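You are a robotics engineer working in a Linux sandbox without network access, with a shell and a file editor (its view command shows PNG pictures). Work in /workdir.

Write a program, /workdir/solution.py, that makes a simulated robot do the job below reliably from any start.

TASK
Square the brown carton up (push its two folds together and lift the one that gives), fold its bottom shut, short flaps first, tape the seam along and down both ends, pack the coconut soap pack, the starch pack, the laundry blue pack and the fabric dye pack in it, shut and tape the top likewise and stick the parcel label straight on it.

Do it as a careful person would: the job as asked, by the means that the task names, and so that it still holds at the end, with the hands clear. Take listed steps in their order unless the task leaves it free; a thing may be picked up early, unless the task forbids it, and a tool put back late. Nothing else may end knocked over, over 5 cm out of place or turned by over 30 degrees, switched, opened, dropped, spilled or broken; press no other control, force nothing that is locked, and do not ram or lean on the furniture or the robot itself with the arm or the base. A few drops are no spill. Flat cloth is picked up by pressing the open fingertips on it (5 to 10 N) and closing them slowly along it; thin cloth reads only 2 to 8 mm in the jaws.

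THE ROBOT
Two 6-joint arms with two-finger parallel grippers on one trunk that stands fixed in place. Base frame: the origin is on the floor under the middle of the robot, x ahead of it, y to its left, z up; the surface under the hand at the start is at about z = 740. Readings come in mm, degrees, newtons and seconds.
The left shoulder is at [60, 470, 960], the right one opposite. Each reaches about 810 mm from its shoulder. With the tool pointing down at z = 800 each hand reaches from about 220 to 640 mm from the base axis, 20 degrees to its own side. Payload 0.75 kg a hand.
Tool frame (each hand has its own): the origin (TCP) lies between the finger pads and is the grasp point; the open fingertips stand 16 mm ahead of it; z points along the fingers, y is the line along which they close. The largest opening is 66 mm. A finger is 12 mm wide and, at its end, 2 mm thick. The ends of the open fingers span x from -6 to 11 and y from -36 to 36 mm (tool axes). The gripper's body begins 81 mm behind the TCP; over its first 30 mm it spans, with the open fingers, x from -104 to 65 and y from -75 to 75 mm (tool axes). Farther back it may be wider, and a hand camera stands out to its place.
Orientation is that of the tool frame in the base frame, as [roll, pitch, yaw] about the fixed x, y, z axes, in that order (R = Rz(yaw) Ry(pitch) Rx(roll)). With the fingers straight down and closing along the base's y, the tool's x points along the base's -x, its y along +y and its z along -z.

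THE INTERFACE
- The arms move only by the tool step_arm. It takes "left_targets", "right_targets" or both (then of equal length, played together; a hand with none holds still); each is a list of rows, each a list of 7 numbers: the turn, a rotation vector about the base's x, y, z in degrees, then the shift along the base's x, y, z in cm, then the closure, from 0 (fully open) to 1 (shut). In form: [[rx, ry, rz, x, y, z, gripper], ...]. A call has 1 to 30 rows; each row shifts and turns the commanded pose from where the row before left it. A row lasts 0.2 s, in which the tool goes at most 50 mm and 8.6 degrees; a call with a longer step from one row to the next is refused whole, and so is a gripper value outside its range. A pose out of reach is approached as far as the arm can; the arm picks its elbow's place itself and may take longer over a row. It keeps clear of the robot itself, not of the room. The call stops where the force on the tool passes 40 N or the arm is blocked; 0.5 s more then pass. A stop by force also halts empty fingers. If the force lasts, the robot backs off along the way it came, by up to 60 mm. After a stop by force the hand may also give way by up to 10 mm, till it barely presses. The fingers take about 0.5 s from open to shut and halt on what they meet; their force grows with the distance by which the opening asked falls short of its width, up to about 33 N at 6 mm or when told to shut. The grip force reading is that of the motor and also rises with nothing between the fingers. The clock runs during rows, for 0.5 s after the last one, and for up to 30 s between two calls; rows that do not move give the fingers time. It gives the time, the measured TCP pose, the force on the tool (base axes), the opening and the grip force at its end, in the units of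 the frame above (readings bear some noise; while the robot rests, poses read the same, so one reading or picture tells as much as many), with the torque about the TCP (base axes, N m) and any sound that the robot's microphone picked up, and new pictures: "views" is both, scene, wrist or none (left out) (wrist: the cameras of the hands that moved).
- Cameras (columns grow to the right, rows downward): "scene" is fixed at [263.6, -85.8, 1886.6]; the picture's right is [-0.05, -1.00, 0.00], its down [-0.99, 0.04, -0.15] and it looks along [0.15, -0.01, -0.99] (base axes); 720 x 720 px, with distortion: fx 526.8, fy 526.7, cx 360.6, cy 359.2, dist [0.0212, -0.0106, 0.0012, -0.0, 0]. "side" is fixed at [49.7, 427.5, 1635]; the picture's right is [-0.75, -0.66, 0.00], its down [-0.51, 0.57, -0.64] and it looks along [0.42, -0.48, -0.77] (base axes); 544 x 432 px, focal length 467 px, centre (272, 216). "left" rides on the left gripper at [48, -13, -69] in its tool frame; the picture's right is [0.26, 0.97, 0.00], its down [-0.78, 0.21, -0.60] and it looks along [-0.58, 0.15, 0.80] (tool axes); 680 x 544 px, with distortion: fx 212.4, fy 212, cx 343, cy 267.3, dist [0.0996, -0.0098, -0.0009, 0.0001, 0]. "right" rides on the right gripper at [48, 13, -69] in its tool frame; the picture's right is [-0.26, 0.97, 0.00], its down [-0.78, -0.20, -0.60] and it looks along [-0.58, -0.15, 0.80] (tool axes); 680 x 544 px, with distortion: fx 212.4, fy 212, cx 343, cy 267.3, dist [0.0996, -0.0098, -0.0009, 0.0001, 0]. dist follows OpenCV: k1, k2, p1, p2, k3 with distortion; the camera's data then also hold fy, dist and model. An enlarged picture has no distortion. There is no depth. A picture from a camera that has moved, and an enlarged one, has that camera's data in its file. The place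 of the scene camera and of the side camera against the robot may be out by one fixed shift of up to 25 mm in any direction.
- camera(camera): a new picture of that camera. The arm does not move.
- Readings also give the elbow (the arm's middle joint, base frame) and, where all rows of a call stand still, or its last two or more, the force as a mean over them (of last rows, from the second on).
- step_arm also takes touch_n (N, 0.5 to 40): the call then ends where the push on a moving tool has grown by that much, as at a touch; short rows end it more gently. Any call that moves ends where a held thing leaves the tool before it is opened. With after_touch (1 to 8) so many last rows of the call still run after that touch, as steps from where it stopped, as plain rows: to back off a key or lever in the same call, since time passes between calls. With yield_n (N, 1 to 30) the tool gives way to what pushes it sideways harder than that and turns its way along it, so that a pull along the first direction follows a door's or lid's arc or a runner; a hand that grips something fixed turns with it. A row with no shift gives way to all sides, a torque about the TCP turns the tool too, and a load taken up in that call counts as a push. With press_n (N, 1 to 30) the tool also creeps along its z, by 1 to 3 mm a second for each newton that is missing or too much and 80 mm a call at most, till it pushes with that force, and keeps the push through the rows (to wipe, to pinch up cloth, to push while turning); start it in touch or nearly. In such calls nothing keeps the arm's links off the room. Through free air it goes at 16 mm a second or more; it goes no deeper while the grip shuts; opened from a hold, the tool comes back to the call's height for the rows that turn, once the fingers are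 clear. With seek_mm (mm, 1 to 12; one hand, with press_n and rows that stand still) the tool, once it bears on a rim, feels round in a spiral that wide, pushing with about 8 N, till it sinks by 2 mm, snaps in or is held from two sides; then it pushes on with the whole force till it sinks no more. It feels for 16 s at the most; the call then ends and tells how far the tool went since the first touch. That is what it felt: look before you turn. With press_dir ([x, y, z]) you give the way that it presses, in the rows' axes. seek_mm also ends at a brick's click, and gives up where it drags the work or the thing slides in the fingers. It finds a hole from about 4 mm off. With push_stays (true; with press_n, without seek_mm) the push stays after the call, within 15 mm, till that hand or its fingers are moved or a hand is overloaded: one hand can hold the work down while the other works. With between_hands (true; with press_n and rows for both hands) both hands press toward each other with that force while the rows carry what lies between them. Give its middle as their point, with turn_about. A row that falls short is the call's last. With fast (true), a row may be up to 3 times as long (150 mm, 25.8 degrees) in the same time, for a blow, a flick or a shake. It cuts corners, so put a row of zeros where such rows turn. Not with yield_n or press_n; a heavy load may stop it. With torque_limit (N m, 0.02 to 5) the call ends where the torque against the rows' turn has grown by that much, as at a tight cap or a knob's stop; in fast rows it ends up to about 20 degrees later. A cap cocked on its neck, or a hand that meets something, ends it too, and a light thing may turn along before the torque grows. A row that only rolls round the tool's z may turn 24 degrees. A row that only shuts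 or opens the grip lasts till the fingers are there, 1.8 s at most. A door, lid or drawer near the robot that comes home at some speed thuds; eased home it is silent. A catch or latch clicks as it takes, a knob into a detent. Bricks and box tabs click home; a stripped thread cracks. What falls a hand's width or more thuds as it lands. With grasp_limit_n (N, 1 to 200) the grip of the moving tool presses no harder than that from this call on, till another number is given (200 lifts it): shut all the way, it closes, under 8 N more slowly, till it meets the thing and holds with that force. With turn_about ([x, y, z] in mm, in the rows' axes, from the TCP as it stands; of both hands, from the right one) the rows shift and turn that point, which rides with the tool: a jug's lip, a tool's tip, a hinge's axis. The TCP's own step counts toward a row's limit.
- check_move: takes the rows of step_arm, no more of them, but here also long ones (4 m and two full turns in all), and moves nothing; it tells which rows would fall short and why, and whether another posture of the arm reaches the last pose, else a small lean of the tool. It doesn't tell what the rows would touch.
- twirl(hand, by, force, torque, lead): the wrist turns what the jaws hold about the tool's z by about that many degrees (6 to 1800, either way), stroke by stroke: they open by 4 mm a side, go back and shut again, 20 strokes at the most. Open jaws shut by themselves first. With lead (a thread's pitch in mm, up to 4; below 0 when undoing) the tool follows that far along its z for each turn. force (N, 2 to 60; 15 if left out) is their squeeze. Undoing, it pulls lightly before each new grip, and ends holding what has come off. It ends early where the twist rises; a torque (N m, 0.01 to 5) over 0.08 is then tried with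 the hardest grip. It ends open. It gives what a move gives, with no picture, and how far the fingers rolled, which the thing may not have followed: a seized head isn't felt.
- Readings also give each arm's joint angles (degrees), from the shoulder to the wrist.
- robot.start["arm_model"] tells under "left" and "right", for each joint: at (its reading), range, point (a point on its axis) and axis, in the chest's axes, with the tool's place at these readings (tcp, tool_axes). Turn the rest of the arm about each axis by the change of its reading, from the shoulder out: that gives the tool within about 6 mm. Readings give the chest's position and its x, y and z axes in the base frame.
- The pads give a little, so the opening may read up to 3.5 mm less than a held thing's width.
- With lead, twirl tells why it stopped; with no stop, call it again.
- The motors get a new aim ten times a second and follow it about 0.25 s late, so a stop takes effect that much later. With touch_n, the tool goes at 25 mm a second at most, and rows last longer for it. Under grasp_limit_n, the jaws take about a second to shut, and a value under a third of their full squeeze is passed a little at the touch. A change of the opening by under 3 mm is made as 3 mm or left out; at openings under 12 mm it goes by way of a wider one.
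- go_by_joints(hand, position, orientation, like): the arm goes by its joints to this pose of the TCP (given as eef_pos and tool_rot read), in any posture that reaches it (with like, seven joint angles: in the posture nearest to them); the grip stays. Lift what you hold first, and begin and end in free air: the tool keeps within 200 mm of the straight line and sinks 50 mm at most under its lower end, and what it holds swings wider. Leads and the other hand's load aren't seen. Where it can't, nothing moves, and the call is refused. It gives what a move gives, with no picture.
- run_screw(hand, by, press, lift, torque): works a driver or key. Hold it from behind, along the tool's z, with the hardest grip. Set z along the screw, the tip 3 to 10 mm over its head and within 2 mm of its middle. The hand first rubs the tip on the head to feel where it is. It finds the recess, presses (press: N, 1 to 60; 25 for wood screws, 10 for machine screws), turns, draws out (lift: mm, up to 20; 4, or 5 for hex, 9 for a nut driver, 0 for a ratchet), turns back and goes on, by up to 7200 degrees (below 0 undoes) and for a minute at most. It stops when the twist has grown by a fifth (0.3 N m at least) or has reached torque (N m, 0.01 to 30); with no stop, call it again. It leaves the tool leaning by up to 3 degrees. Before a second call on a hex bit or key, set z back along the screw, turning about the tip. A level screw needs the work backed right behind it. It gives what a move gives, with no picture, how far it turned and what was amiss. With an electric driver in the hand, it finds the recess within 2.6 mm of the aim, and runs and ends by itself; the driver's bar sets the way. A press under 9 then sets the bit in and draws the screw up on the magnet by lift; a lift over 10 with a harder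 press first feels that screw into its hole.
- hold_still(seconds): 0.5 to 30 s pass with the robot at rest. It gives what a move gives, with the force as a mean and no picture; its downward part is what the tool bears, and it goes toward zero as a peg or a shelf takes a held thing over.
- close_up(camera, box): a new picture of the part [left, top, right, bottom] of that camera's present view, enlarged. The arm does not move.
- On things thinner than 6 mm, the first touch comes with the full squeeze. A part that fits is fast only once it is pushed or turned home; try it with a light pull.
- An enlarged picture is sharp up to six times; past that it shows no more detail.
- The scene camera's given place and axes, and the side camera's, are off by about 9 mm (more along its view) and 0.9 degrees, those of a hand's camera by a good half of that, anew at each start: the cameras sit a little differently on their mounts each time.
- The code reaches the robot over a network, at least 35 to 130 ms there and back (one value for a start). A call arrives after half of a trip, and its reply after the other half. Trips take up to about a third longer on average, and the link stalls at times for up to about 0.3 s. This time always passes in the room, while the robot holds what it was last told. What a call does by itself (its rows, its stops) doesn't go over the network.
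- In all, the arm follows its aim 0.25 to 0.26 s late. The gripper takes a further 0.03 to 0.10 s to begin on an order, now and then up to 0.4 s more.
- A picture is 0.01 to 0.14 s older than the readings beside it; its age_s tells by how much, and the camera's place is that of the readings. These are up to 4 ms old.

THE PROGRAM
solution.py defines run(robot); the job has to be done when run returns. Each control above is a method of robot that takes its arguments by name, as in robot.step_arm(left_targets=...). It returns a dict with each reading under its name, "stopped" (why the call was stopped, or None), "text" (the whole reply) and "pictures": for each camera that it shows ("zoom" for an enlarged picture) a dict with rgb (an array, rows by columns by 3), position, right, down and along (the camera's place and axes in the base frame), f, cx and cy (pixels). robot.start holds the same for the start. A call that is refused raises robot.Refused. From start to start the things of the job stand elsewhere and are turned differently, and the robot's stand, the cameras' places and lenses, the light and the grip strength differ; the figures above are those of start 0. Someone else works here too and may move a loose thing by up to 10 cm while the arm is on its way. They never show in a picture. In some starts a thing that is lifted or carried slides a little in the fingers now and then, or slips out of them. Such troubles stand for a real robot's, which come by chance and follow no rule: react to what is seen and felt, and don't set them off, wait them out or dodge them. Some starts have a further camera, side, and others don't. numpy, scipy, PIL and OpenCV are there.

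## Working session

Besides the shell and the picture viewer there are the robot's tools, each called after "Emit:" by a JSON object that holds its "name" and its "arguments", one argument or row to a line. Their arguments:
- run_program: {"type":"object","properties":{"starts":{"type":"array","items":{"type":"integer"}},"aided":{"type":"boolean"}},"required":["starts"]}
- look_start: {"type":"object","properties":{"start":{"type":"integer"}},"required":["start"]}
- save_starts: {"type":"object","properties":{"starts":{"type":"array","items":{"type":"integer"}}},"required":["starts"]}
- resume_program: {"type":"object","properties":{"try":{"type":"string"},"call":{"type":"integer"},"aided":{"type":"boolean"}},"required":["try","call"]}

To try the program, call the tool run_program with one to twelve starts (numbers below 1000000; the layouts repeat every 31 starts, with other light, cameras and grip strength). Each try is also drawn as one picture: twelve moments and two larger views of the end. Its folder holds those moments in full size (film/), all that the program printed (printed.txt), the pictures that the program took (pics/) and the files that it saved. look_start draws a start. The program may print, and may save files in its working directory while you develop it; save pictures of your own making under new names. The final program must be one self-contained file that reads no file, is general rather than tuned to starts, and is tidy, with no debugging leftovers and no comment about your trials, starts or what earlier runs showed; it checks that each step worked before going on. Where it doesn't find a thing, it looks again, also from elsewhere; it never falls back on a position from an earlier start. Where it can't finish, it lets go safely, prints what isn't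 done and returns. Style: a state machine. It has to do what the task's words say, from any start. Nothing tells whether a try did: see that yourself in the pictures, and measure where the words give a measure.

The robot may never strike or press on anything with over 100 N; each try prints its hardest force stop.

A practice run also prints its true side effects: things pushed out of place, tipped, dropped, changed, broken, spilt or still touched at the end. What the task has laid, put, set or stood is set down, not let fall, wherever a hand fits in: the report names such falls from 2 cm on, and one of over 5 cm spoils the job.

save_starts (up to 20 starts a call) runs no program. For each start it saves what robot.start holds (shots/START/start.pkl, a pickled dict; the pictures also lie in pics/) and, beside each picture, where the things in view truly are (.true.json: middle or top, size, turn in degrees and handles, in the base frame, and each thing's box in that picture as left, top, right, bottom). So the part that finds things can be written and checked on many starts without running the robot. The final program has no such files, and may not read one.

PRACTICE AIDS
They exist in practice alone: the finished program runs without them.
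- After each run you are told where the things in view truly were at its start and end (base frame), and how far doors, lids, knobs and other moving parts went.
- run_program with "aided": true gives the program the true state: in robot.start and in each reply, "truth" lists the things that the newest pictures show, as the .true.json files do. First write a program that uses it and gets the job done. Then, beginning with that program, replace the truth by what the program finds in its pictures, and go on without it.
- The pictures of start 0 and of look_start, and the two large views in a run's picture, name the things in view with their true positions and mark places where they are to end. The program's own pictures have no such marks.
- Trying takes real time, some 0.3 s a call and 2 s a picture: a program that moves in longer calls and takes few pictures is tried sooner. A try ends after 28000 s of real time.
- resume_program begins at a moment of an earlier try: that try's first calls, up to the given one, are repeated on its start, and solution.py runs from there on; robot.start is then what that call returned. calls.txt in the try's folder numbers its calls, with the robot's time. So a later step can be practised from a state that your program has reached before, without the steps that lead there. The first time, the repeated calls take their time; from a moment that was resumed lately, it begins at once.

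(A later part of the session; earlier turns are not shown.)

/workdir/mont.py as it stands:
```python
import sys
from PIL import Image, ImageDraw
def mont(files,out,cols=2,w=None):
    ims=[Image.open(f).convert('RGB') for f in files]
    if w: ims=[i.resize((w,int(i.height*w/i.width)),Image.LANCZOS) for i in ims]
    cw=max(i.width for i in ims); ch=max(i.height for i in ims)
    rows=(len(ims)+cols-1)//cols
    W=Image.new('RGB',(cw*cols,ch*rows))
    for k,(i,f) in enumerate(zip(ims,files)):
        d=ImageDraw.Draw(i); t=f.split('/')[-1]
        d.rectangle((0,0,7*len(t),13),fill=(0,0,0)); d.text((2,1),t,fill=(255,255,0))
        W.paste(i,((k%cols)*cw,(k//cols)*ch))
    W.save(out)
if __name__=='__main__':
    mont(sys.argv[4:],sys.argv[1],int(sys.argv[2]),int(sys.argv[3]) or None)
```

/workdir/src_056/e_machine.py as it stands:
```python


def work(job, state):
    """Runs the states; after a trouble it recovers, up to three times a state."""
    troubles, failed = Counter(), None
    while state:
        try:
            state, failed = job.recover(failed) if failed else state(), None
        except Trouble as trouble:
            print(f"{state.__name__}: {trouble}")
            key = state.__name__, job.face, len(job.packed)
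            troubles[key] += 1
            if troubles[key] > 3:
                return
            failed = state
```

```bash
cd /workdir && sed -n 481,961p src/d_job.py; cat src/e_machine.py
```

```text
        def plan(option):
            side, lean = option
            start, end, ways = G.at(GUN_BALANCE[0]), goal.at(GUN_BALANCE[0]), []
            for k in np.linspace(0, 1, 7):
                P = Place(*(start + (end - start) * k)[:2], G.heading + wrap(goal.heading - G.heading) * k).moved(-GUN_BALANCE[0])
                R = leaning(P.n * side, (-P.u, lean))
                ways.append(Way(P.at(*GUN_GRIP) + Z * GUN_HEIGHT + R @ FINGERTIPS, R))
            return {"right": [Way(ways[0].p + Z * 120, ways[0].R, 0.25), *ways, Way(ways[-1].p + Z * 120, R)]}

        option = body.choose([(side, lean) for lean in (GUN_LEAN, 8, 25) for side in (1, -1)], plan)
        body.swing({"right": plan(option)["right"][0]})
        G = self.confirm("tape gun", "right")
        _, at, *sliding, above = plan(option)["right"]
        self.take_handle(at, 200)
        body.move({"right": sliding}, 10, 5)
        body.grip("right", 0.4)
        body.move({"right": above}, 15)
        if not self.find_gun().near(goal, 15, 12):
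            raise Trouble("the tape gun did not slide to its place")

    def lifting(self, G):
        """The waypoints that raise the handle of the gun lying at G, with its nose on the table, and then lift it."""
        def plan(twist):
            H = Place(*G.at(*GUN_GRIP)[:2], G.heading + twist)
            ways = []
            for droop, lean in zip(np.linspace(0, GUN_ANGLE, 5), np.linspace(GUN_LEAN, 0, 5)):
                R = leaning(-H.n, (-H.u, lean))
                handle = Z * (GUN_HEIGHT + GUN_GRIP[2]) - H.u * GUN_NOSE
                ways.append(Way(H.at(GUN_NOSE) + turn(H.n * droop) @ handle + R @ FINGERTIPS, R))
            return {"right": [Way(ways[0].p + Z * 120, ways[0].R), *ways, Way(ways[-1].p + Z * 100 + X * 35, R)]}

        return plan(self.body.choose(sorted(range(-16, 17), key=abs), plan, 1.5))["right"]

    def fetch_gun(self):
        """Grips the handle lightly and raises it, so that the gun swings in the jaws with its nose on the table."""
        body, arm, home = self.body, self.body.arms["right"], self.gun_home
        G = self.find_gun()
        if arm.leeway(self.lifting(G)) < 0:
            self.gun_home = home
            self.slide_gun(home)
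        body.swing({"right": self.lifting(self.seen["tape gun"].place)[0]._replace(grip=0.25)})
        _, flat, *raised, lifted = self.lifting(self.confirm("tape gun", "right"))
        self.take_handle(flat, 12)
        self.gun_axes = np.stack([vec(cos(GUN_ANGLE), 0, sin(GUN_ANGLE)), -Y, vec(sin(GUN_ANGLE), 0, -cos(GUN_ANGLE))], 1)
        arm.weight, arm.weight_at = GUN_WEIGHT * 0.75, ZERO
        body.move({"right": raised}, 10)
        body.grip("right", 1.0, grasp_limit_n=200)
        arm.weight, arm.weight_at = GUN_WEIGHT, self.gun_axes @ (GUN_BALANCE - GUN_GRIP)
        body.move({"right": lifted}, 14)
        self.check_gun()
        return self.hold_flaps

    def check_gun(self):
        """Measures how the gun sits in the fingers and makes its roller the working point."""
        arm = self.body.arms["right"]
        hold = self.body.holds("right") and self.eyes.gun_in_hand((self.gun_axes @ -GUN_GRIP, self.gun_axes))
        if not hold:
            raise Trouble("the tape gun does not sit in the fingers")
        handle, self.gun_axes = hold
        arm.point = handle + self.gun_axes @ GUN_ROLLER
        arm.load = [cylinder(handle + self.gun_axes @ vec(x, y, 0), self.gun_axes, radius + 14, 34) for x, y, radius in GUN_DISCS]

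    def roller(self, u, z, tilt, push=ZERO):
        """The roller's middle over the seam, z above the shut flaps, the handle tilted toward the far end."""
        K = self.carton
        R = turn(-K.n * tilt) @ np.stack([-Z, K.u, -K.n], 1) @ self.gun_axes.T
        return Way(K.at(u, 0, SEAM_HEIGHT[self.face] + z), R, None, push)

    def hold_flaps(self):
        """Presses both long flaps down with the open left hand."""
        body = self.body
        K = self.carton
        top = SEAM_HEIGHT[self.face]
        R = leaning(K.n, (-K.u, 45))
        body.swing({"left": Way(K.at(-40, 0, top + 100), R, 0.15)})
        self.confirm("carton", "scene", "left")
        body.move({"left": [Way(K.at(5, 0, top + 65)), Way(K.at(5, 0, top + 47))]}, 12)
        body.settle("left")
        body.move({"left": [Way(K.at(5, 0, top + 27), push=-Z * 8), Way(K.at(5, 0, top + 4), R, 0.5, -Z * 22)]}, 5)
        return self.start_tape

    def start_tape(self):
        """Rolls the tape up the near end."""
        body, K, roller, depth = self.body, self.carton, self.roller, TAPE_DOWN[self.face][0]
        body.swing({"right": roller(ROLLING + 45, 25, 0)})
        self.check_gun()
        body.move({"right": [roller(ROLLING + 25, -15, -8), roller(ROLLING + 18, -depth, -8)]}, 15)
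        body.settle("right", within=2)
        body.sounds, self.taping = [], True
        body.move({"right": roller(ROLLING, -depth, -8, -K.u * 8)}, 4)
        body.move({"right": roller(ROLLING, -10, -8, -K.u * 8)}, 4)
        if "rip" not in body.sounds:
            self.taping = False
            self.nudge({"right": K.u * 25})
            raise Trouble("the tape did not take hold")
        return self.round_edge

    def round_edge(self):
        """Lifts the roller clear of the near edge and rolls the first part of the seam."""
        body, roller = self.body, self.roller
        body.move({"right": [roller(ROLLING + 4, 10, -4), roller(ROLLING + 4, 27, 0)]}, 8)
        body.move({"right": [roller(104, 25, 8), roller(104, 12, 10, -Z * 14), roller(62, 12, 10, -Z * 14)]}, 8)
        return self.shift_hold

    def shift_hold(self):
        """Moves the left hand off the seam, while the roller keeps the flaps down."""
        body, K, top = self.body, self.carton, SEAM_HEIGHT[self.face]
        self.nudge({"left": Z * 18}, 6)
        body.move({"left": [Way(K.at(-20, 10, top + 35), grip=1.0),
                            Way(K.at(-50, 58, top + 25), leaning(K.n, (K.n, 42), (-K.u, 20)))]}, 12)
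        self.track_carton()
        body.move({"left": [Way(self.carton.at(-50, 58, top + 3)), Way(push=-Z * 22)]}, 6)
        return self.tape_seam

    def tape_seam(self):
        """Rolls the rest of the seam, up to the far edge."""
        body = self.body
        body.move({"right": self.roller(-96, 12, 10, -Z * 14)}, 8)
        behind = np.clip(body.miss("right") @ self.carton.u, 0, 10)
        self.track_carton()
        body.move({"right": self.roller(-102 - behind, 12, 10, -Z * 14)}, 4)
        return self.tape_far_end

    def tape_far_end(self):
        """Carries the tape over the far edge and rolls it down the wall."""
        body, K, roller = self.body, self.carton, self.roller
        over = [roller(-ROLLING - 10, 17, 20), roller(-ROLLING - 20, 0, 45), roller(-ROLLING - 18, -20, 55)]
        body.move({"right": over}, 6, 5)
        body.sounds = []
        body.move({"right": roller(-ROLLING, -21, 55, K.u * 8)}, 4)
        body.move({"right": roller(-ROLLING, -TAPE_DOWN[self.face][1], 55, K.u * 8)}, 4)
        if "rip" not in body.sounds:
            body.move({"right": [*over[:0:-1], roller(-ROLLING - 10, 27, 20), roller(-96, 25, 10)]}, 8, 5)
            raise Trouble("the tape did not stick to the far end")
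        return self.cut_tape

    def cut_tape(self):
        """Tips the blade into the tape."""
        body, depth = self.body, TAPE_DOWN[self.face][1]
        for rise, tilt in ((0, 47), (0, 41), (0, 36), (1, 31), (6, 26), (12, 20)):
            if "snap" not in body.sounds:
                blade = max(0, 25 * cos(tilt) - 10 * sin(tilt) - ROLLER_RADIUS)
                body.move({"right": self.roller(-ROLLING - blade, rise - depth, tilt, self.carton.u * 7)}, 3, 3)
        if "snap" not in body.sounds:
            raise Trouble("the tape was not cut")
        self.taping = False
        self.done.add(f"tape the {self.face}")
        return self.clear_seam

    def clear_seam(self):
        body, K, roller = self.body, self.carton, self.roller
        body.move({"right": [Way(body.aim("right")[0] - K.u * 33 + Z * 5, push=ZERO), roller(-ROLLING - 45, 0, 25),
                             roller(-ROLLING - 20, 50, 5)]}, 14)
        self.nudge({"left": Z * 30})
        self.nudge({"left": Z * 60 + K.n * 30 - K.u * 40}, 25)
        self.park("left")
        body.move({"right": roller(ROLLING + 45, 40, 5)})
        return self.lay_gun_down

    def lay_gun_down(self):
        body, arm = self.body, self.body.arms["right"]
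        arm.point = FINGERTIPS
        above, flat, *raised, lifted = self.lifting(self.gun_home)
        body.swing({"right": lifted})
        body.move({"right": raised[-1]}, 10)
        arm.unload()
        body.move({"right": [*raised[-2::-1], Way(flat.p - Z * 2, flat.R)]}, 10)
        body.grip("right", 0.25, grasp_limit_n=200)
        body.move({"right": above}, 15)
        return self.tidy_gun

    def tidy_gun(self):
        if not self.find_gun().moved(GUN_BALANCE[0]).near(self.gun_home.moved(GUN_BALANCE[0]), 28, 18):
            self.slide_gun(self.gun_home)
        self.done.add("put the tape gun back")
        return self.check_seam

    def check_seam(self):
        flaps = self.find_carton(standing(self.face, 90, 90, 12), standing(self.face, 88, 53, 12)).shape[1::2]
        if f"tape the {self.face}" not in self.done:
            return self.fetch_gun
        if flaps.min() < 75:
            self.done.remove(f"tape the {self.face}")
            raise Trouble("the flaps did not stay shut")
        return self.turn_over if self.face == "bottom" else self.fetch_label

    # ---- turning it over and packing it

    def turn_over(self):
        """Squeezes the carton by its long walls; the open left hand rolls it about the tip of the shut right hand."""
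        body = self.body
        K, S, aloft = self.carton, self.choose_station("top"), Place(375, -10, -28)
        balance, wall = 96, WIDTH / 2 + CARD

        def hold(P, z, lean, roll, gap=0.0, push=18):
            aim = -P.n * sin(lean) - Z * cos(lean)
            left = Way(P.at(0, wall + gap + 8.5 * cos(lean), z), axes(aim, turn(P.n * roll) @ -P.u), 0.45, -P.n * push)
            right = Way(P.at(0, -wall - gap - 4, z), leaning(P.n, (-P.n, 52), (P.u, 35)), 1.0, P.n * push)
            return left, right

        def both(poses, *pace):
            body.move(dict(zip(HANDS, map(list, zip(*poses)))), *pace)

        def rolled(way):
            return [hold(aloft, 205, 90, way * a) for a in (0, 60, 120, 180)]

        for arm in body.arms.values():
            arm.point = FINGERTIPS + X * 2.5
        way = body.choose((1, -1), lambda way: {"left": [pose[0] for pose in rolled(way)]})
        body.swing(dict(zip(HANDS, hold(K, 215, 60, 0, 30, 0))))
        self.confirm("carton", "scene", *HANDS)
        both([hold(K, balance, 60, 0, 14, 0)], 15)
        body.settle(*HANDS)
        both([hold(K, balance, 60, 0, 0, 0), hold(K, balance, 60, 0)], 4)
        both([hold(K, balance + 40, 60, 0)], 12)
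        if (body.miss("right") - body.miss("left")) @ K.n > 25:
            raise Trouble("the carton is not between the hands")
        both([hold(K, 195, 70, 0), *rolled(way)], 12, 6)
        self.face, self.station = "top", S
        rest = SEAM_HEIGHT["bottom"] - balance
        both([hold(S, 150, 72, 180), hold(S, rest + 15, 66, 180)], 12, 5)
        both([hold(S, rest - 2, 66, 180), hold(S, rest - 2, 66, 180, 0, 0), hold(S, rest, 66, 180, 14, 0)], 4)
        both([hold(S, 215, 55, 180, 30, 0)], 15)
        for arm in body.arms.values():
            arm.unload()
        self.find_carton(standing("top", 0, 0, 3), near=S)
        return self.spread_flaps

    def spread_flaps(self):
        """Bends the long flaps outward, to make room for the hand."""
        body, K = self.body, self.carton

        def both(poses, step):
            body.move({hand: [self.at_long_flap(K, hand, *pose) for pose in poses] for hand in HANDS}, step)

        body.swing({hand: self.at_long_flap(K, hand, 0, 110, -30) for hand in HANDS})
        self.confirm("carton", "scene", *HANDS)
        both([(0, 62, -24)], 14)
        body.settle(*HANDS, within=2.5)
        both([(0, 60, -11), (-10, 60, -10, -2), (-20, 60, -8, -3), (-35, 58, -6, -5), (-50, 58, -5, -6), (-65, 58, -4, -7)], 5)
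        body.wait(3)
        both([(-45, 60, -6, -2), (-25, 62, -14), (-10, 115, -20)], 12)
        if self.find_carton(standing("top", 0, SPREAD["top"]), standing("top", 0, -10, 12)).shape[1::2].max() > -22:
            raise Trouble("a long flap did not stay spread")
        return self.fetch_pack

    def next_pack(self):
        return next((name for name in PACKS if f"pack the {name}" not in self.done), None)

    def fetch_pack(self):
        """Takes the next pack from wherever it lies."""
        body, K, name = self.body, self.carton, self.next_pack()
        try:
            P = self.find_from_above("left", lying_pack(name), self.seen[name].place, (130, 130), range(-90, 90, 10))
        except Trouble:
            P = self.find_from_above("left", lying_pack(name), K.moved(0, 40), (260, 260), range(-90, 90, 10))
        (_, width, height), lean = PACKS[name][0], PACKING[name][2]
        toward = unit((P.centre - SHOULDER["left"]) * [1, 1, 0])
        obstacles = [Block(K, 227, 250, 180)]
        if Block(K, LENGTH, WIDTH, 100).distance(P.centre[None]) < 0:
            obstacles = [wall for side in (1, -1) for wall in (Block(K.moved(side * (LENGTH / 2 + 50)), 100, 300, 175),
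                                                               Block(K.moved(0, side * (WIDTH / 2 + 50)), 300, 100, 105))]

        def plan(option):
            roll, more, facing, pull = option
            F = Place(*P.centre[:2], P.heading + facing)
            R = turn(F.u * roll) @ leaning(F.n, (-F.u, lean + more))
            tip = F.at(0, 0, TRAY_FLOOR + height - PACK_BITE)
            above = tip + Z * 40 - R[:, 2] * 30
            return {"left": [Way(p, R) for p in (above + Z * 140 - toward * pull, above + Z * 60 - toward * pull / 2, above, tip)]}

        option = body.choose(product((0, 8, -8, 16, -16), (0, 8, -8, 14), (0, 180), (0, 80, 130)), plan, 6, obstacles)
        high, over, _, _ = plan(option)["left"]
        body.swing({"left": high._replace(grip=0.0)})
        body.move({"left": over})
        P = self.confirm(name, "left")
        *lifted, at = plan(option)["left"]
        body.move({"left": [lifted[-1], at]}, 14)
        body.settle("left")
        if abs(body.grip("left", 1.0) - width) > 6:
            body.grip("left", 0.0)
            raise Trouble(f"the {name} is not in the fingers")
        body.move({"left": lifted[::-1]}, 14)
        return self.stow_pack

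    def stow_pack(self):
        body, K, name = self.body, self.carton, self.next_pack()
        (length, width, height), (u, n, lean) = PACKS[name][0], PACKING[name]
        roll, low = 12 * np.sign(n), FLOOR + height - PACK_BITE + 10

        def inside(u, n, z, lean, roll=0):
            return Way(K.at(u, n, z), turn(K.u * roll) @ leaning(K.n, (-K.u, lean)))

        def plan(lean):
            return {"left": [inside(-40, 0, 240, 25), inside(-12, 0, 140, max(lean, 10)),
                             inside((u - 12) / 2, n / 3, 95, lean, roll / 3), inside(u, n * 0.85, low + 25, lean, roll)]}

        lean = body.choose([lean + more for more in (0, 4, 8, 12)], plan)
        outside, entry = inside(-140, 40, 250, 25), plan(lean)["left"]
        body.swing({"left": outside})
        self.confirm("carton", "scene", "right")
        body.move({"left": entry[:2]}, 16)
        body.settle("left", within=2)
        body.move({"left": [*entry[2:], inside(u, n - 4 * np.sign(n), low, lean, roll)]}, 8)
        body.grip("left", 1 - (width + 8) / FULL_OPENING)
        body.move({"left": [*entry[::-1], outside]}, 16)
        slot = self.find_carton(standing("top", 0, SPREAD["top"])).place.moved(u, n)
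        spots = np.mgrid[-length / 3:length / 3:9j, -width / 3:width / 3:5j, FLOOR + height:200:200].T[0]
        if self.eyes.look(["scene"], slot.centre, 200)[0].evidence(BROWN, slot.placed(spots)).mean() > 0.3:
            raise Trouble(f"the {name} is not in its place in the carton")
        self.done.add(f"pack the {name}")
        return self.fetch_pack if self.next_pack() else self.fold_short_flaps

    # ---- the label

    def at_label(self, F, u, z, dip, grip=None):
        """The right fingertips on a label that points along F.u and slopes down by dip."""
        askew = self.label_hold[0]
        along, normal = F.u * cos(dip) - Z * sin(dip), F.u * sin(dip) + Z * cos(dip)
        return Way(F.at(u, 0, z), axes(along * cos(askew) + F.n * sin(askew), normal), grip)

    def label_place(self):
        """Along the seam on the left flap, pointing so that the hand comes from the right."""
        return self.carton.moved(0, LABEL_ASIDE, 0 if self.label_hold[0] > 0 else 180)

    def label_ways(self, F):
        """Brings the label's far end down on the carton and lowers the near end round it."""
        top, free, steeper = SEAM_HEIGHT["top"], LABEL[0] - LABEL_BITE, (abs(self.label_hold[0]) - 30) / 3
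        arc = [self.at_label(F, LABEL[0] / 2 - free * cos(slope), top + 3 + free * sin(slope), dip + steeper)
               for slope, dip in ((48, 38), (36, 36), (24, 34), (13, 33), (5, 32))]
        return [Way(arc[0].p + Z * 50, arc[0].R), *arc]

    def fetch_label(self):
        body = self.body
        L = self.find_label()
        bite, shelf = LABEL_BITE - LABEL[0] / 2, FEEDER[2]
        between = Way(vec(400, -280, 1050), leaning(-X))

        def plan(option):
            self.label_hold = option
            dip = option[1]
            poses = ((bite - 32, shelf + 80, dip, 0.55), (bite - 30, shelf + 12, dip), (bite, shelf, dip),
                     (bite - 12, shelf + 35, dip), (bite - 15, shelf + 150, dip))
            return {"right": [*[self.at_label(L, *pose) for pose in poses], between, *self.label_ways(self.label_place())]}

        option = body.choose([(askew, dip) for dip in (35, 42) for askew in (30, 40, -30, -40, 48, -48)], plan, 4)
        body.swing({"right": plan(option)["right"][0]})
        L = self.confirm("label", "scene", "right")
        before, at, *lifted = plan(option)["right"][1:5]
        body.move({"right": before}, 12)
        body.settle("right")
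        body.move({"right": at}, 6)
        body.settle("right")
        body.grip("right", 1.0)
        body.move({"right": lifted}, 8)
        body.swing({"right": between})
        return self.lay_label

    def lay_label(self):
        """Allows for how the label sits in the fingers, lays it down and pins it with the left hand before letting go."""
        body, K, F, top = self.body, self.carton, self.label_place(), SEAM_HEIGHT["top"]
        body.swing({"right": self.label_ways(F)[0]})
        self.confirm("carton", "scene", "left")
        tips = body.pose("right")[0]
        T = Place(*tips[:2], F.heading)
        held = self.find([held_label(tips[2] - TABLE, 45)], T, (20, 20), range(-24, 25, 6),
                         lambda attempt: self.from_aside(attempt, ["left"]))
        twist, bite = wrap(held.place.heading - T.heading) * cos(held.shape[0]), LABEL[0] / 2 - LABEL_BITE
        above, *arc = self.label_ways(F.moved(-bite, 0, -twist).moved(bite, -T.local(held.place.centre)[1]))
        body.move({"right": above})
        body.swing({"left": Way(F.at(35, 0, top + 90) + K.n * 50, leaning(K.u, (K.n, 36), (-K.u, 5)), 1.0)})
        body.move({"right": arc[0]}, 10)
        body.settle("right")
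        self.label_down = True
        body.move({"right": arc[1:]}, 6)
        body.move({"left": [Way(F.at(30, 0, top + 30) + K.n * 5), Way(F.at(30, 0, top + 1)), Way(push=-Z * 10)]}, 8)
        body.move({"left": Way(F.at(0, 0, top + 1))}, 6)
        body.grip("right", 0.75)
        body.move({"right": [Way(arc[-1].p - F.u * 28 + Z * 6), Way(arc[-1].p - F.u * 45 + Z * 90)]}, 6)
        self.nudge({"left": Z * 50})
        self.park("right")
        return self.press_label

    def press_label(self):
        body = self.body
        F, top = self.carton.moved(0, LABEL_ASIDE), SEAM_HEIGHT["top"]
        R = leaning(F.n, (-F.u, 28))
        body.swing({"left": Way(F.at(0, 0, top + 50), R, 0.2)})
        for u, grip in ((0, 0.2), (44, 0.2), (44, 0.8), (-44, 0.8), (-44, 0.2)):
            body.move({"left": [Way(F.at(u, 0, top + 20), grip=grip), Way(F.at(u, 0, top + 3)), Way(push=-Z * 12),
                                Way(push=ZERO), Way(F.at(u, 0, top + 20))]}, 10)
        self.nudge({"left": Z * 60})
        K = self.find_carton(standing("top", 90, 90, 3)).place
        L = self.find([flat_label(top)], self.label_place(), (50, 50), range(-24, 25, 6), self.from_aside).place
        corners = np.abs(K.local(upright_box(L, (*LABEL, 0), 0, WHITE)[0][1])).max(0)
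        if abs(wrap(L.heading - K.heading, 180)) > 8 or corners[0] > END_WALL or corners[1] > WIDTH / 2 + 2 * CARD:
            print("The label is on the carton, but not straight on its top.")
        else:
            self.done.add("stick the label on")
        return None

    # ---- after a trouble

    def recover(self, failed):
        """Takes the hands out of the work, looks at how things stand and gives the state to go on from."""
        body = self.body
        if body.holds("right") and body.arms["right"].weight:
            return self.recover_with_gun(failed)
        if failed == self.stow_pack and body.holds("left"):
            self.withdraw("left")
            self.find_carton(self.seen["carton"].thing, hands=["right"])
            return failed
        if failed == self.lay_label and not self.label_down:
            return self.recover_label()
        self.release(failed)
        if failed in (self.make_room, self.square, self.stand_up):
            seen = self.find_carton(lying(FLAT, 0.2), lying(20), lying(50), lying(83), standing("bottom", 0, 0, 3))
            if len(seen.shape) == 1 and seen.shape[0] < 70:
                return self.size_up
            self.done.add("square the carton up")
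            return self.stand_up if len(seen.shape) == 1 else self.fold_short_flaps
        if failed in (self.fold_short_flaps, self.fold_long_flaps):
            seen = self.find_carton(*[standing(self.face, short, long, 15) for short, long
                                      in ((85, SPREAD[self.face]), (85, 0), (88, 53), (45, SPREAD[self.face]), (0, SPREAD[self.face]))])
            return self.fold_long_flaps if seen.shape[1::2].max() > 30 else self.fold_short_flaps
        if self.gun_handled or failed in (self.fetch_gun, self.check_seam):
            return self.tidy_gun
        if failed == self.turn_over and self.face == "top":
            self.find_carton(standing("top", 0, 0, 3), near=self.station)
            return self.spread_flaps
        if failed == self.spread_flaps:
            self.find_carton(standing("top", 0, 0, 12), standing("top", 0, SPREAD["top"], 12))
        elif self.done:
            self.find_carton(self.seen["carton"].thing)
        return {self.stow_pack: self.fetch_pack, self.lay_label: self.press_label}.get(failed, failed)

    def recover_with_gun(self, failed):
        """Goes on along the seam where the tape is still joined to it; otherwise puts the gun down first."""
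        if not self.taping:
            self.withdraw("right", "left")
            self.park("left")
            return self.lay_gun_down
        self.body.steady(*HANDS)
        self.track_carton()
        return {self.start_tape: self.round_edge, self.tape_far_end: self.tape_seam}.get(failed, failed)

    def recover_label(self):
        """Keeps the fingers shut on the label, unless it is seen to be on the feeder still."""
        self.withdraw("right", "left")
        self.find_carton(self.seen["carton"].thing)
        try:
            self.find_label()
        except Trouble:
            return self.lay_label
        return self.fetch_label

    def release(self, failed):
        """Sets down what is being carried, lets go and takes the hands clear."""
        body = self.body
        self.taping = False
        if failed == self.turn_over and body.arms["left"].point[0]:
            self.set_down(*HANDS)
            across = unit(body.aim("left")[0] - body.aim("right")[0])
            self.nudge({"left": across * 15, "right": -across * 15})
        for hand in HANDS:
            if body.arms[hand].grip == 1 and body.opening(hand) > 2 and failed != self.fetch_label:
                self.set_down(hand)
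        self.let_go(*HANDS)

    def give_up(self, failed):
        """Leaves the work as it is, with the tape gun back on the table and the hands clear."""
        def lay_gun_down():
            if self.body.holds("right") and self.body.arms["right"].weight:
                self.withdraw("right", "left")
                self.lay_gun_down()

        for step in (lay_gun_down, lambda: self.release(failed), lambda: self.park(*HANDS)):
            try:
                step()
            except Trouble as trouble:
                print(f"While letting go: {trouble}.")


def work(job, state):
    """Runs the states; after a trouble it recovers and goes on, up to three times for each state of a step."""
    troubles, failed = Counter(), None
    while state:
        try:
            state, failed = job.recover(failed) if failed else state(), None
        except Trouble as trouble:
            print(f"{state.__name__}: {trouble}.")
            key, failed = (state.__name__, job.face, job.next_pack()), state
            troubles[key] += 1
            if troubles[key] > 3:
                return job.give_up(failed)


def run(robot):
    job = Job(robot)
    work(job, job.get_ready)
    undone = [step for step in STEPS if step not in job.done]
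    print(f"Not done: {'; '.join(undone)}." if undone else "The parcel is packed, taped and labelled.")
```

```bash
cd /workdir && cat dev/x2.py; cat dev/shim.py; cat dev/g.sh; cat mk.py; cat dev/seam.py; cat dev/x1.py
```

```text
class DevJob(Job):
    def start_tape(self):
        body, K, roller, depth = self.body, self.carton, self.roller, TAPE_DOWN[self.face][0]
        body.swing({"right": roller(ROLLING + 45, 25, 0)})
        self.check_gun()
        for T,F in ((-8,8),(-8,14),(-20,9),(-32,9),(-45,10)):
            log('TRY',T,F)
            body.move({"right": [roller(ROLLING + 25, -15, T), roller(ROLLING + 18, -depth, T)]}, 15)
            body.settle("right", within=2)
            body.sounds, self.taping = [], True
            body.move({"right": roller(ROLLING, -depth, T, -K.u * F)}, 4)
            body.move({"right": roller(ROLLING, -30, T, -K.u * F)}, 4)
            if "rip" in body.sounds: break
            self.nudge({"right": K.u * 25})
        body.move({"right": roller(ROLLING, -10, T, -K.u * F)}, 4)
        body.move({"right": roller(ROLLING, 8, T, -K.u * F)}, 4)
        body.move({"right": roller(ROLLING, 20, T, -K.u * F)}, 4)
        body.move({"right": roller(92, 20, max(T,-15))}, 4)
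        body.move({"right": roller(92, 12, 0, -Z * 14)}, 4)
        body.move({"right": roller(62, 12, 10, -Z * 14)}, 6)
        return self.shift_hold
for n in ('start_tape','tape_seam','tape_far_end','cut_tape'): TRACE[n]=gunlog
def run(robot): drive(robot,STATE,until=lambda j,n:n in('lay_gun_down',) or n=='recover')


# ================= dev shim
import pickle, re, time, base64, io, traceback
from PIL import Image
np.set_printoptions(precision=1,suppress=True,linewidth=160)
DRY=False
def log(*a):
    s=re.sub(r'\[ ','[',re.sub(r'  +',' ',' '.join(str(x) for x in a)))
    if DRY: DRYLOG.append(s); return
    with open('log.txt','a') as f: print(s,file=f)
GL=globals()
def light(t):
    try: return ('T',t.name,[type(c.cell_contents).__name__ for c in t.model.__closure__ or []])
    except Exception: return None
THINGS={}
def remember(f):
    def g(*a,**k):
        t=f(*a,**k); THINGS[id(t)]=(f.__name__,a,k,t); return t
    g.__name__=f.__name__; return g
for _n in ('lying','standing','lying_pack','flat_label','held_label'): GL[_n]=remember(GL[_n])
class Pk(pickle.Pickler):
    def persistent_id(s,o):
        if isinstance(o,Thing): return ('thing',)+THINGS[id(o)][:3] if id(o) in THINGS else ('name',[k for k,v in GL.items() if v is o][0])
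        if isinstance(o,type) and GL.get(o.__name__) is o: return ('name',o.__name__)
class Upk(pickle.Unpickler):
    def persistent_load(s,n): return GL[n[1]] if n[0]=='name' else GL[n[1]](*n[2],**n[3])
def dumps(o): f=io.BytesIO(); Pk(f).dump(o); return f.getvalue()
def brief(r): return {k:v for k,v in r.items() if k.startswith(('left_','right_')) or k=='t'}
class DevBody(Body):
    n=0; truth={}; job=None; quiet=False; cur=''
    def __getstate__(s): return {k:v for k,v in s.__dict__.items() if k not in('robot','reading','states')}
    def call(s,control,**a):
        r=Body.call(s,control,**a); s.n+=1; s.take(r)
        odd={k:v for k,v in r.items() if not k.startswith(('left_','right_','chest','stops so','head pan')) and 'allow a turn' not in k and k not in('t','text','pictures','truth') and v}
        if odd: log(f'  NOTE#{s.n}',str(odd)[:200])
        return r
    def take(s,r):
        if r.get('truth'): s.truth={**s.truth,**{t['name'].replace('brown carton','c').replace('blue tape ',''):dict(t,n=s.n) for t in r['truth']}}
    def mark(s,name):
        if DRY: return
        if not hasattr(s,'states'): s.states={}
        s.cur=name; s.stamp=s.reading['t']; s.stampq=s.joints('right'); s.states[s.n]=(name,dumps(s.job)); pickle.dump(s.states,open('states.pkl','wb')); log(f'== {name} @{s.n} t{s.reading["t"]:.0f}')
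    def play(s,paths):
        try: Body.play(s,paths)
        finally:
            if not DRY and not s.quiet and len(next(iter(paths.values())))>1: log(f"#{s.n}",*[f"{h[0]} p{s.pose(h)[0].round().astype(int)} e{s.miss(h).round().astype(int)} F{vec(*s.reading[h+'_contact_force']).round().astype(int)} g{s.opening(h):.0f}" for h in paths if np.linalg.norm(s.miss(h))>0 ])
        if not DRY and not s.quiet and s.cur in TRACE: TRACE[s.cur](s.job)
    def grip(s,h,c,**k):
        t=s.reading['t']; w=Body.grip(s,h,c,**k); log(f"#{s.n} grip {h[0]} {c:.2f} -> {w} F{s.reading[h+'_gripper_force']} {s.reading['t']-t:.1f}s"); return w
    def swing(s,*a,**k):
        was=s.quiet; s.quiet=True
        try: Body.swing(s,*a,**k)
        finally: s.quiet=was
    def snap(s,name,P=None,mm=260):
        if DRY: return
        e=s.job.eyes; was=e.keep; e.keep=False; v=e.look(['scene'],vec(400,-30,830) if P is None else P,mm)[0]; e.keep=was
        Image.fromarray(np.clip(v.rgb,0,255).astype('u1')).save(f'p{s.n:03d}_{name}.png'); s.tell()
    def flaps(s): return ' '.join(f"{k[2:].replace(' bottom','B').replace(' top','T').replace(' flap','').replace(' wall','W').replace('left','l').replace('right','r').replace('front','f').replace('back','b')}{v['now']:.0f}" for k,v in sorted(s.truth.items()) if 'now' in v and abs(v['now'])>4 and s.n-v['n']<4)
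    def tell(s):
        t=s.truth
        if t: log('  T',s.flaps(),*[(n,[int(x) for x in t[n]['centre']],t[n].get('yaw'),t[n].get('tilt')) for n in ('c','gun') if n in t])
    def frame(s):
        t=s.truth; c=vec(*t['c']['centre']); t={k:v for k,v in t.items() if t['c']['n']-v['n']<3}
        W=-unit(np.mean([x['axis'] for k,x in t.items() if k.endswith(' wall')],0))
        u=unit(np.mean([vec(*t['c '+k+' flap']['axis'])*g for k,g in (('front top',1),('front bottom',-1),('back top',-1),('back bottom',1)) if 'c '+k+' flap' in t],0))
        skew=np.mean([t[k]['now'] if 'left' in k or 'right' in k else 180-t[k]['now'] for k in t if k.endswith(' wall')])
        u=unit(u-W*(u@W)); return c,u,W,np.cross(u,W),skew
    def true_place(s,thing):
        t=s.truth
        if thing.name=='carton':
            if len(thing.usual)==1: return Place(*t['c']['centre'][:2],t['c']['yaw'])
            c,u,w,n,skew=s.frame(); return Place(*(c+n*76.75+u*75*cos(skew))[:2],wrap(atan2(u[1],u[0])+45,180)-45)
        if thing.name=='tape gun': return Place(*t['gun']['handles'][0][:2],t['gun']['yaw'])
        if thing.name=='label': return Place(*t['parcel label']['centre'][:2],t['parcel label']['yaw']+90)
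        return Place(*t[thing.name]['centre'][:2],t[thing.name]['yaw'])
class DevEyes(Eyes):
    keep=True
    def __getstate__(s):
        d=dict(s.__dict__); d['scene']=dict(s.scene,rgb=s.scene['rgb'].shape); del d['overview']; return d
    def view(s,camera,picture):
        v=Eyes.view(s,camera,picture); b=s.body
        if s.keep and not DRY and picture is not s.scene and s.greys:
            Image.fromarray(picture['rgb']).save(f'L{b.n:03d}_{camera}.png')
            with open('looks.pkl','ab') as f: pickle.dump((b.n,camera,{k:x for k,x in picture.items() if k!='rgb'},brief(b.reading),b.truth),f)
        return v
    def tell(s,tag,g):
        b=s.body; err=''
        try:
            T=b.true_place(g.thing)
            if hasattr(s,'gauge'): A,B=s.gauge; T=Place(*A.at(*B.local(T.centre)[:2])[:2],T.heading+A.heading-B.heading)
            err=f"err {T.local(g.place.centre)[:2]} {wrap(g.place.heading-T.heading,180):.1f}"+(' | '+b.flaps() if g.thing.name=='carton' else '')
        except Exception: pass
        log(f"  {tag}#{b.n} {g.thing.name[:7]} {g.place.centre[:2].round().astype(int)} {g.place.heading:.0f} {np.round(g.shape).astype(int) if len(g.shape) else ''} s{g.support:.2f} d{g.doubt:.1f}",err)
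    def locate(s,*a):
        s.inner=True; g=Eyes.locate(s,*a); s.inner=False; s.tell('see',g); return g
    def refine(s,*a):
        g=Eyes.refine(s,*a)
        if not getattr(s,'inner',0): s.tell('conf',g)
        return g
    def calibrate(s,K,edges):
        r=Eyes.calibrate(s,K,edges); log(f'  cal {r[0]:.2f} n{len(edges)}',*[x for a in s.body.arms.values() for x in (a.offset,a.shift)],s.scene_error)
        if s.body.truth: s.gauge=r[1],s.body.true_place(lying(2)); log('  gauge',(s.gauge[0].centre-s.gauge[1].centre)[:2],round(s.gauge[0].heading-s.gauge[1].heading,1))
        return r
    def gun_in_hand(s,hold):
        r=Eyes.gun_in_hand(s,hold); b=s.body; tr=''
        if 'gun' in b.truth and b.truth['gun']['n']==b.n:
            t=b.truth['gun']; p,R=b.pose('right'); p=p-R@b.arms['right'].point; H=R.T@(vec(*t['handles'][0])-p); d=R.T@(vec(*t['centre'])-vec(*t['handles'][0]))
            tr=f"true {H} {atan2(d[2],d[0]):.1f} side {atan2(d[1],np.hypot(d[0],d[2]))+10.5:.1f}"
        log(f'  inhand#{b.n}',r and f"{r[0]} {atan2(r[1][2,0],r[1][0,0]):.1f} side {90-np.degrees(np.arccos(r[1][1,0])):.1f}",tr); return r
Body_,Eyes_=Body,Eyes
def boot(robot,state):
    if state:
        def off(c):
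            b=c[1].body; b.reading=robot.start
            if hasattr(b,'stamp'): return abs(b.stamp-robot.start['t'])+np.abs(b.stampq-b.joints('right')).sum()
            return sum(np.abs(b.arms[h].aim-b.joints(h)).sum() for h in HANDS)
        Arm.load=[]; name,job=min([(n,Upk(io.BytesIO(d)).load()) for n,d in state],key=off); b=job.body; b.robot=robot; b.reading=robot.start; e=job.eyes
        e.scene['rgb']=np.zeros(e.scene['rgb'],'u1'); e.overview=e.view('scene',e.scene)
        if not hasattr(job,'done'):
            job.done=set(STEPS[:3] +STEPS[3:3+len(job.packed)] if job.face=='top' else STEPS[:2]); job.gun_home=job.seen['tape gun'].place; job.gun_handled=True; job.taping=False
            for a in b.arms.values(): a.load=[]; a.adrift=False
        return job,name
    job=DevJob.__new__(DevJob); b=DevBody(robot); b.job=job; b.take(robot.start); e=DevEyes(b)
    GL['Body'],GL['Eyes']=lambda r:b,lambda x:e
    try: job.__init__(robot)
    finally: GL['Body'],GL['Eyes']=Body_,Eyes_
    return job,'get_ready'
class Stop(Exception): pass
def drive(robot,state,until=None,first=None):
    job,name=boot(robot,state); b=job.body
    def marked(f):
        def g(self,*a):
            b.mark(f.__name__ if not a else f'{f.__name__}:{a[0].__name__}')
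            if until and until(self,f.__name__): raise Stop
            try: return f(self,*a)
            except Trouble as e:
                log('TROUBLE',f.__name__,e); b.snap('trouble',mm=330); raise
        g.__name__=f.__name__; return g
    for n in STATES: setattr(DevJob,n,marked(getattr(DevJob,n)))
    name=first or name
    try: work(job,job.recover(getattr(job,name[8:])) if name.startswith('recover:') else getattr(job,name))
    except Stop: pass
    except Exception: log('CRASH',traceback.format_exc()[-600:])
    b.mark('end'); log('UNDONE',[x for x in STEPS if x not in job.done]); b.snap('end',mm=200); return job
STATES='get_ready calibrate survey size_up make_room square stand_up fold_short_flaps fold_long_flaps fetch_gun hold_flaps start_tape round_edge shift_hold tape_seam tape_far_end cut_tape clear_seam lay_gun_down tidy_gun check_seam turn_over spread_flaps fetch_pack stow_pack fetch_label lay_label press_label recover give_up'.split()
STATE=None; TRACE={}
def gunlog(job,tag='',look=True):
    b=job.body
    if look: e=job.eyes; e.keep=False; v=e.look(['scene'],job.carton.at(z=150),230)[0]; e.keep=True; Image.fromarray(np.clip(v.rgb,0,255).astype('u1')).save(f'g{b.n:03d}.png')
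    g=b.truth['gun']; K=b.true_place(standing('top',0,0)); top=SEAM_HEIGHT[job.face]
    H,C=K.local(vec(*g['handles'][0])),K.local(vec(*g['centre'])); d=C-H; T=atan2(d[0],-d[2])-10.5
    r=H+vec(235*sin(T)-33*cos(T),d[1]*2.5,-235*cos(T)-33*sin(T)-top)
    p,R=b.pose('right'); A=job.carton.local(p)-Z*top; gx=R@job.gun_axes[:,0]
    log('  G',tag,'true',r.round(),round(T),'arm',A.round(),round(atan2(gx@job.carton.u,-gx[2])),'K',job.carton.local(K.centre)[:2].round(),round(K.heading-job.carton.heading),'g',b.opening('right'),'side',round(atan2(d[1],np.hypot(d[0],d[2]))),'tip',round(atan2(b.frame()[2]@K.u,abs(b.frame()[2][2])),1))
#!/bin/sh
# compact view of a traced taping log
d=${1:-$(ls -d runs/* | tail -1)}
grep -vE "^#[0-9]+ l |^  ?T " $d/log.txt | sed -E "s/ NOTE#[0-9]+ \{'heard': '([a-z, ]*)'\}/<\1>/; s/^#[0-9]+ r p\[[-0-9 ]*\] (e\[[-0-9 ]*\]).*/\1/; s/ side.*//; s/ G +true/ true/; s/conf#[0-9]+ carton//; s/\| .*//" | awk '/^</||/^e\[/{printf "%s ",$0;next}{print}' | cut -c1-150
"""mk.py exp.py [run call]...: builds solution.py from src + shim + experiment (+ saved states for resumes)"""
import sys,pickle,base64,glob,os,zlib
def build(exp): return ''.join(open(f).read() for f in sorted(glob.glob('src/*.py'))+['dev/shim.py'])+open(exp).read()
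if __name__=='__main__':
    src=build(sys.argv[1]); A=sys.argv[2:]
    if A:
        st=[pickle.load(open((f'runs/{r}' if os.path.isdir(f'runs/{r}') else glob.glob(f'runs/{r}*')[0])+'/states.pkl','rb'))[int(c)] for r,c in zip(A[::2],A[1::2])]
        src+=f"import zlib\nSTATE=pickle.loads(zlib.decompress(base64.b64decode({base64.b64encode(zlib.compress(pickle.dumps(st)))!r})))\n"
    open('solution.py','w').write(src)
"""seam.py run face starts...: rectified views of the taped seam (top, near end, far end) from the check_seam looks"""
exec(open('dev/off.py').read())
run,face=sys.argv[1:3]; ims=[]
for s in sys.argv[3:]:
    r=Run(f'{run}_start{s}'); ks=[k for k,v in sorted(r.states.items()) if v[0]=='check_seam' and r.job(k).face==face]
    if not ks: continue
    ns=[n for n in sorted(r.L) if n>ks[-1]][:3]; V=r.views(*ns); j=r.j
    K=j.eyes.locate(V,[standing(face,90,90,3)],j.carton,(130,130),range(-48,49,6)).place; top=SEAM_HEIGHT[face]
    a,b=np.meshgrid(np.arange(-85,85,1.),np.arange(-113.5-80,113.5+80,1.)); out=np.clip(np.abs(b)-113.5,0,None)
    P=K.placed(np.stack([np.clip(-b,-113.5,113.5),-a,top-out],-1)); im=np.zeros(P.shape,'f4')
    for m,nrm in ((out==0,Z),((out>0)&(b<0),K.u),((out>0)&(b>0),-K.u)):
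        c=P[m].mean(0); v=max(V,key=lambda v:unit(v.position-c)@nrm*v.focal[0]/np.linalg.norm(v.position-c)*(sample(v.free,v.project(P))[m].mean()+.05))
        im[m]=(sample(v.rgb,v.project(P))*150/v.grey)[m]
    im=np.clip(im,0,255).astype('u1'); cv2.putText(im,s,(3,14),0,.5,(255,255,255),1); ims.append(im)
sheet(ims,len(ims),170)
class DevJob(Job): pass
def run(robot): drive(robot,STATE)
```

```bash
cd /workdir && bash dev/g.sh runs/062_start17 | cut -c1-170 | head -80; ls runs/062_start17 runs/062_start17/film; ls runs | tail -15
```

```text
== start_tape @160 t342
 inhand#162 [-22. -0.5 -45.2] 48.5
TRY -8 8
e[-1 0 -3]  true [143. 2. -56.] -8 arm [143. -0. -55.] -8 K [3. -0.] 0 g 21.8
 true [145. 4. -55.] -7 arm [142. 0. -54.] -8 K [3. -0.] 0 g 21.8
 true [144. 2. -55.] -8 arm [144. -0. -54.] -8 K [3. -0.] 0 g 21.8
e[-5 7 -1]  true [125. 5. -57.] -5 arm [118. 3. -53.] -8 K [3. -0.] 0 g 22.4
e[-8 9 -2]  true [125. 5. -37.] -5 arm [114. 3. -32.] -9 K [3. -0.] 0 g 22.4
<rip> e[-1 0 5]  true [153. 3. -28.] -7 arm [150. -1. -25.] -8 K [3. -0.] 0 g 21.8
TRY -8 14
<snap> e[0 0 -1]  true [147. 3. -56.] -7 arm [144. -0. -53.] -8 K [3. -0.] 0 g 21.8
e[-16 18 0]  true [126. 9. -61.] -2 arm [102. 6. -52.] -10 K [3. -0.] 0 g 23.8
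<rip> e[-16 17 0]  true [124. 11. -39.] -2 arm [103. 5. -30.] -10 K [3. -0.] 0 g 23.5
<rip> e[-16 18 3]  true [126. 11. -16.] -2 arm [102. 6. -7.] -9 K [2. 0.] 0 g 23.5
<rip> e[-24 26 11]  true [102. 12. 12.] -6 arm [91. 8. 19.] -11 K [2. 0.] 0 g 23.5
e[-34 36 11]  true [80. 15. 27.] -11 arm [77. 11. 31.] -12 K [2. 0.] 0 g 21.8
e[0 1 -1]  true [95. 3. 15.] -7 arm [91. 1. 19.] -8 K [2. 0.] 0 g 21.8
e[3 -1 1]  true [96. 1. 11.] 0 arm [95. 1. 13.] 0 K [2. 0.] 0 g 21.8
<rip> e[6 -5 0]  true [70. -0. 11.] 11 arm [69. -1. 12.] 11 K [2. 0.] 0 g 21.8
== shift_hold @192 t376
  [378 -37] -34 [91 90 90 90 90] s0.97 d0.4 err [-1. 0.7] 0.5 
== tape_seam @196 t384
<rip, rip, rip> e[9 -3 1]  true [-84. 1. 11.] 12 arm [-86. 3. 13.] 11 K [2. 0.] 0 g 21.8
  [378 -37] -34 [92 90 90 90 90] s1.00 d0.3 err [-1. 2.7] 0.1 
<rip> e[8 -3 0]  true [-99. 2. 11.] 12 arm [-103. 2. 12.] 11 K [2. 0.] 0 g 21.8
== tape_far_end @201 t391
e[0 1 5]  true [-139. 2. -12.] 55 arm [-144. 1. -15.] 54 K [2. 0.] 0 g 21.8
e[11 -3 1]  true [-126. 2. -34.] 49 arm [-115. 3. -20.] 55 K [2. 0.] 0 g 23.5
e[12 -3 4]  true [-125. 1. -56.] 49 arm [-114. 4. -42.] 55 K [2. 0.] 0 g 23.5
 NOTE#208 {'stopped': 'stopped in row 8 (right hand): the force on the tool passed its limit at 40 N (the readings are from after the stop); the comma
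#208
TROUBLE tape_far_end stopped in row 8 (right hand): the force on the tool passed its limit at 40 N (the readings are from after the stop); the command
== recover:tape_far_end @209 t402
== end @209 t402
UNDONE ['tape the bottom', 'pack the coconut soap pack', 'pack the starch pack', 'pack the laundry blue pack', 'pack the fabric dye pack', 'fold the t
runs/062_start17:
L162_right.png
L195_scene.png
L199_scene.png
calls.txt
film
film.png
g164.png
g166.png
g168.png
g170.png
g172.png
g174.png
g176.png
g178.png
g180.png
g182.png
g184.png
g186.png
g188.png
g190.png
g192.png
g198.png
g201.png
g203.png
g205.png
g207.png
log.txt
looks.pkl
p209_trouble.png
p210_end.png
pics
printed.txt
solution.py
states.pkl

runs/062_start17/film:
00_0s.png
01_22s.png
02_54s.png
03_81s.png
04_102s.png
05_127s.png
06_162s.png
07_193s.png
08_231s.png
09_288s.png
10_361s.png
11_403s.png
059_start11
060_start6
061_start0
061_start1
061_start11
061_start17
061_start2
061_start3
061_start4
061_start5
061_start6
061_start7
061_start8
061_start9
062_start17
```

```bash
cd /workdir && python3 mont.py v/a.png 4 400 runs/062_start17/g168.png runs/062_start17/g172.png runs/062_start17/g178.png runs/062_start17/g186.png runs/062_start17/g198.png runs/062_start17/g203.png runs/062_start17/g207.png runs/062_start17/p210_end.png; cat runs/062_start17/printed.txt | head; sed -n 1,5p runs/062_start17/calls.txt
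```

```text
tape_far_end: stopped in row 8 (right hand): the force on the tool passed its limit at 40 N (the readings are from after the stop); the commanded pose is now the measured one.
1 1.6 s go_by_joints
2 3.5 s go_by_joints
3 7.3 s step_arm
4 7.4 s close_up
5 8.1 s close_up
```

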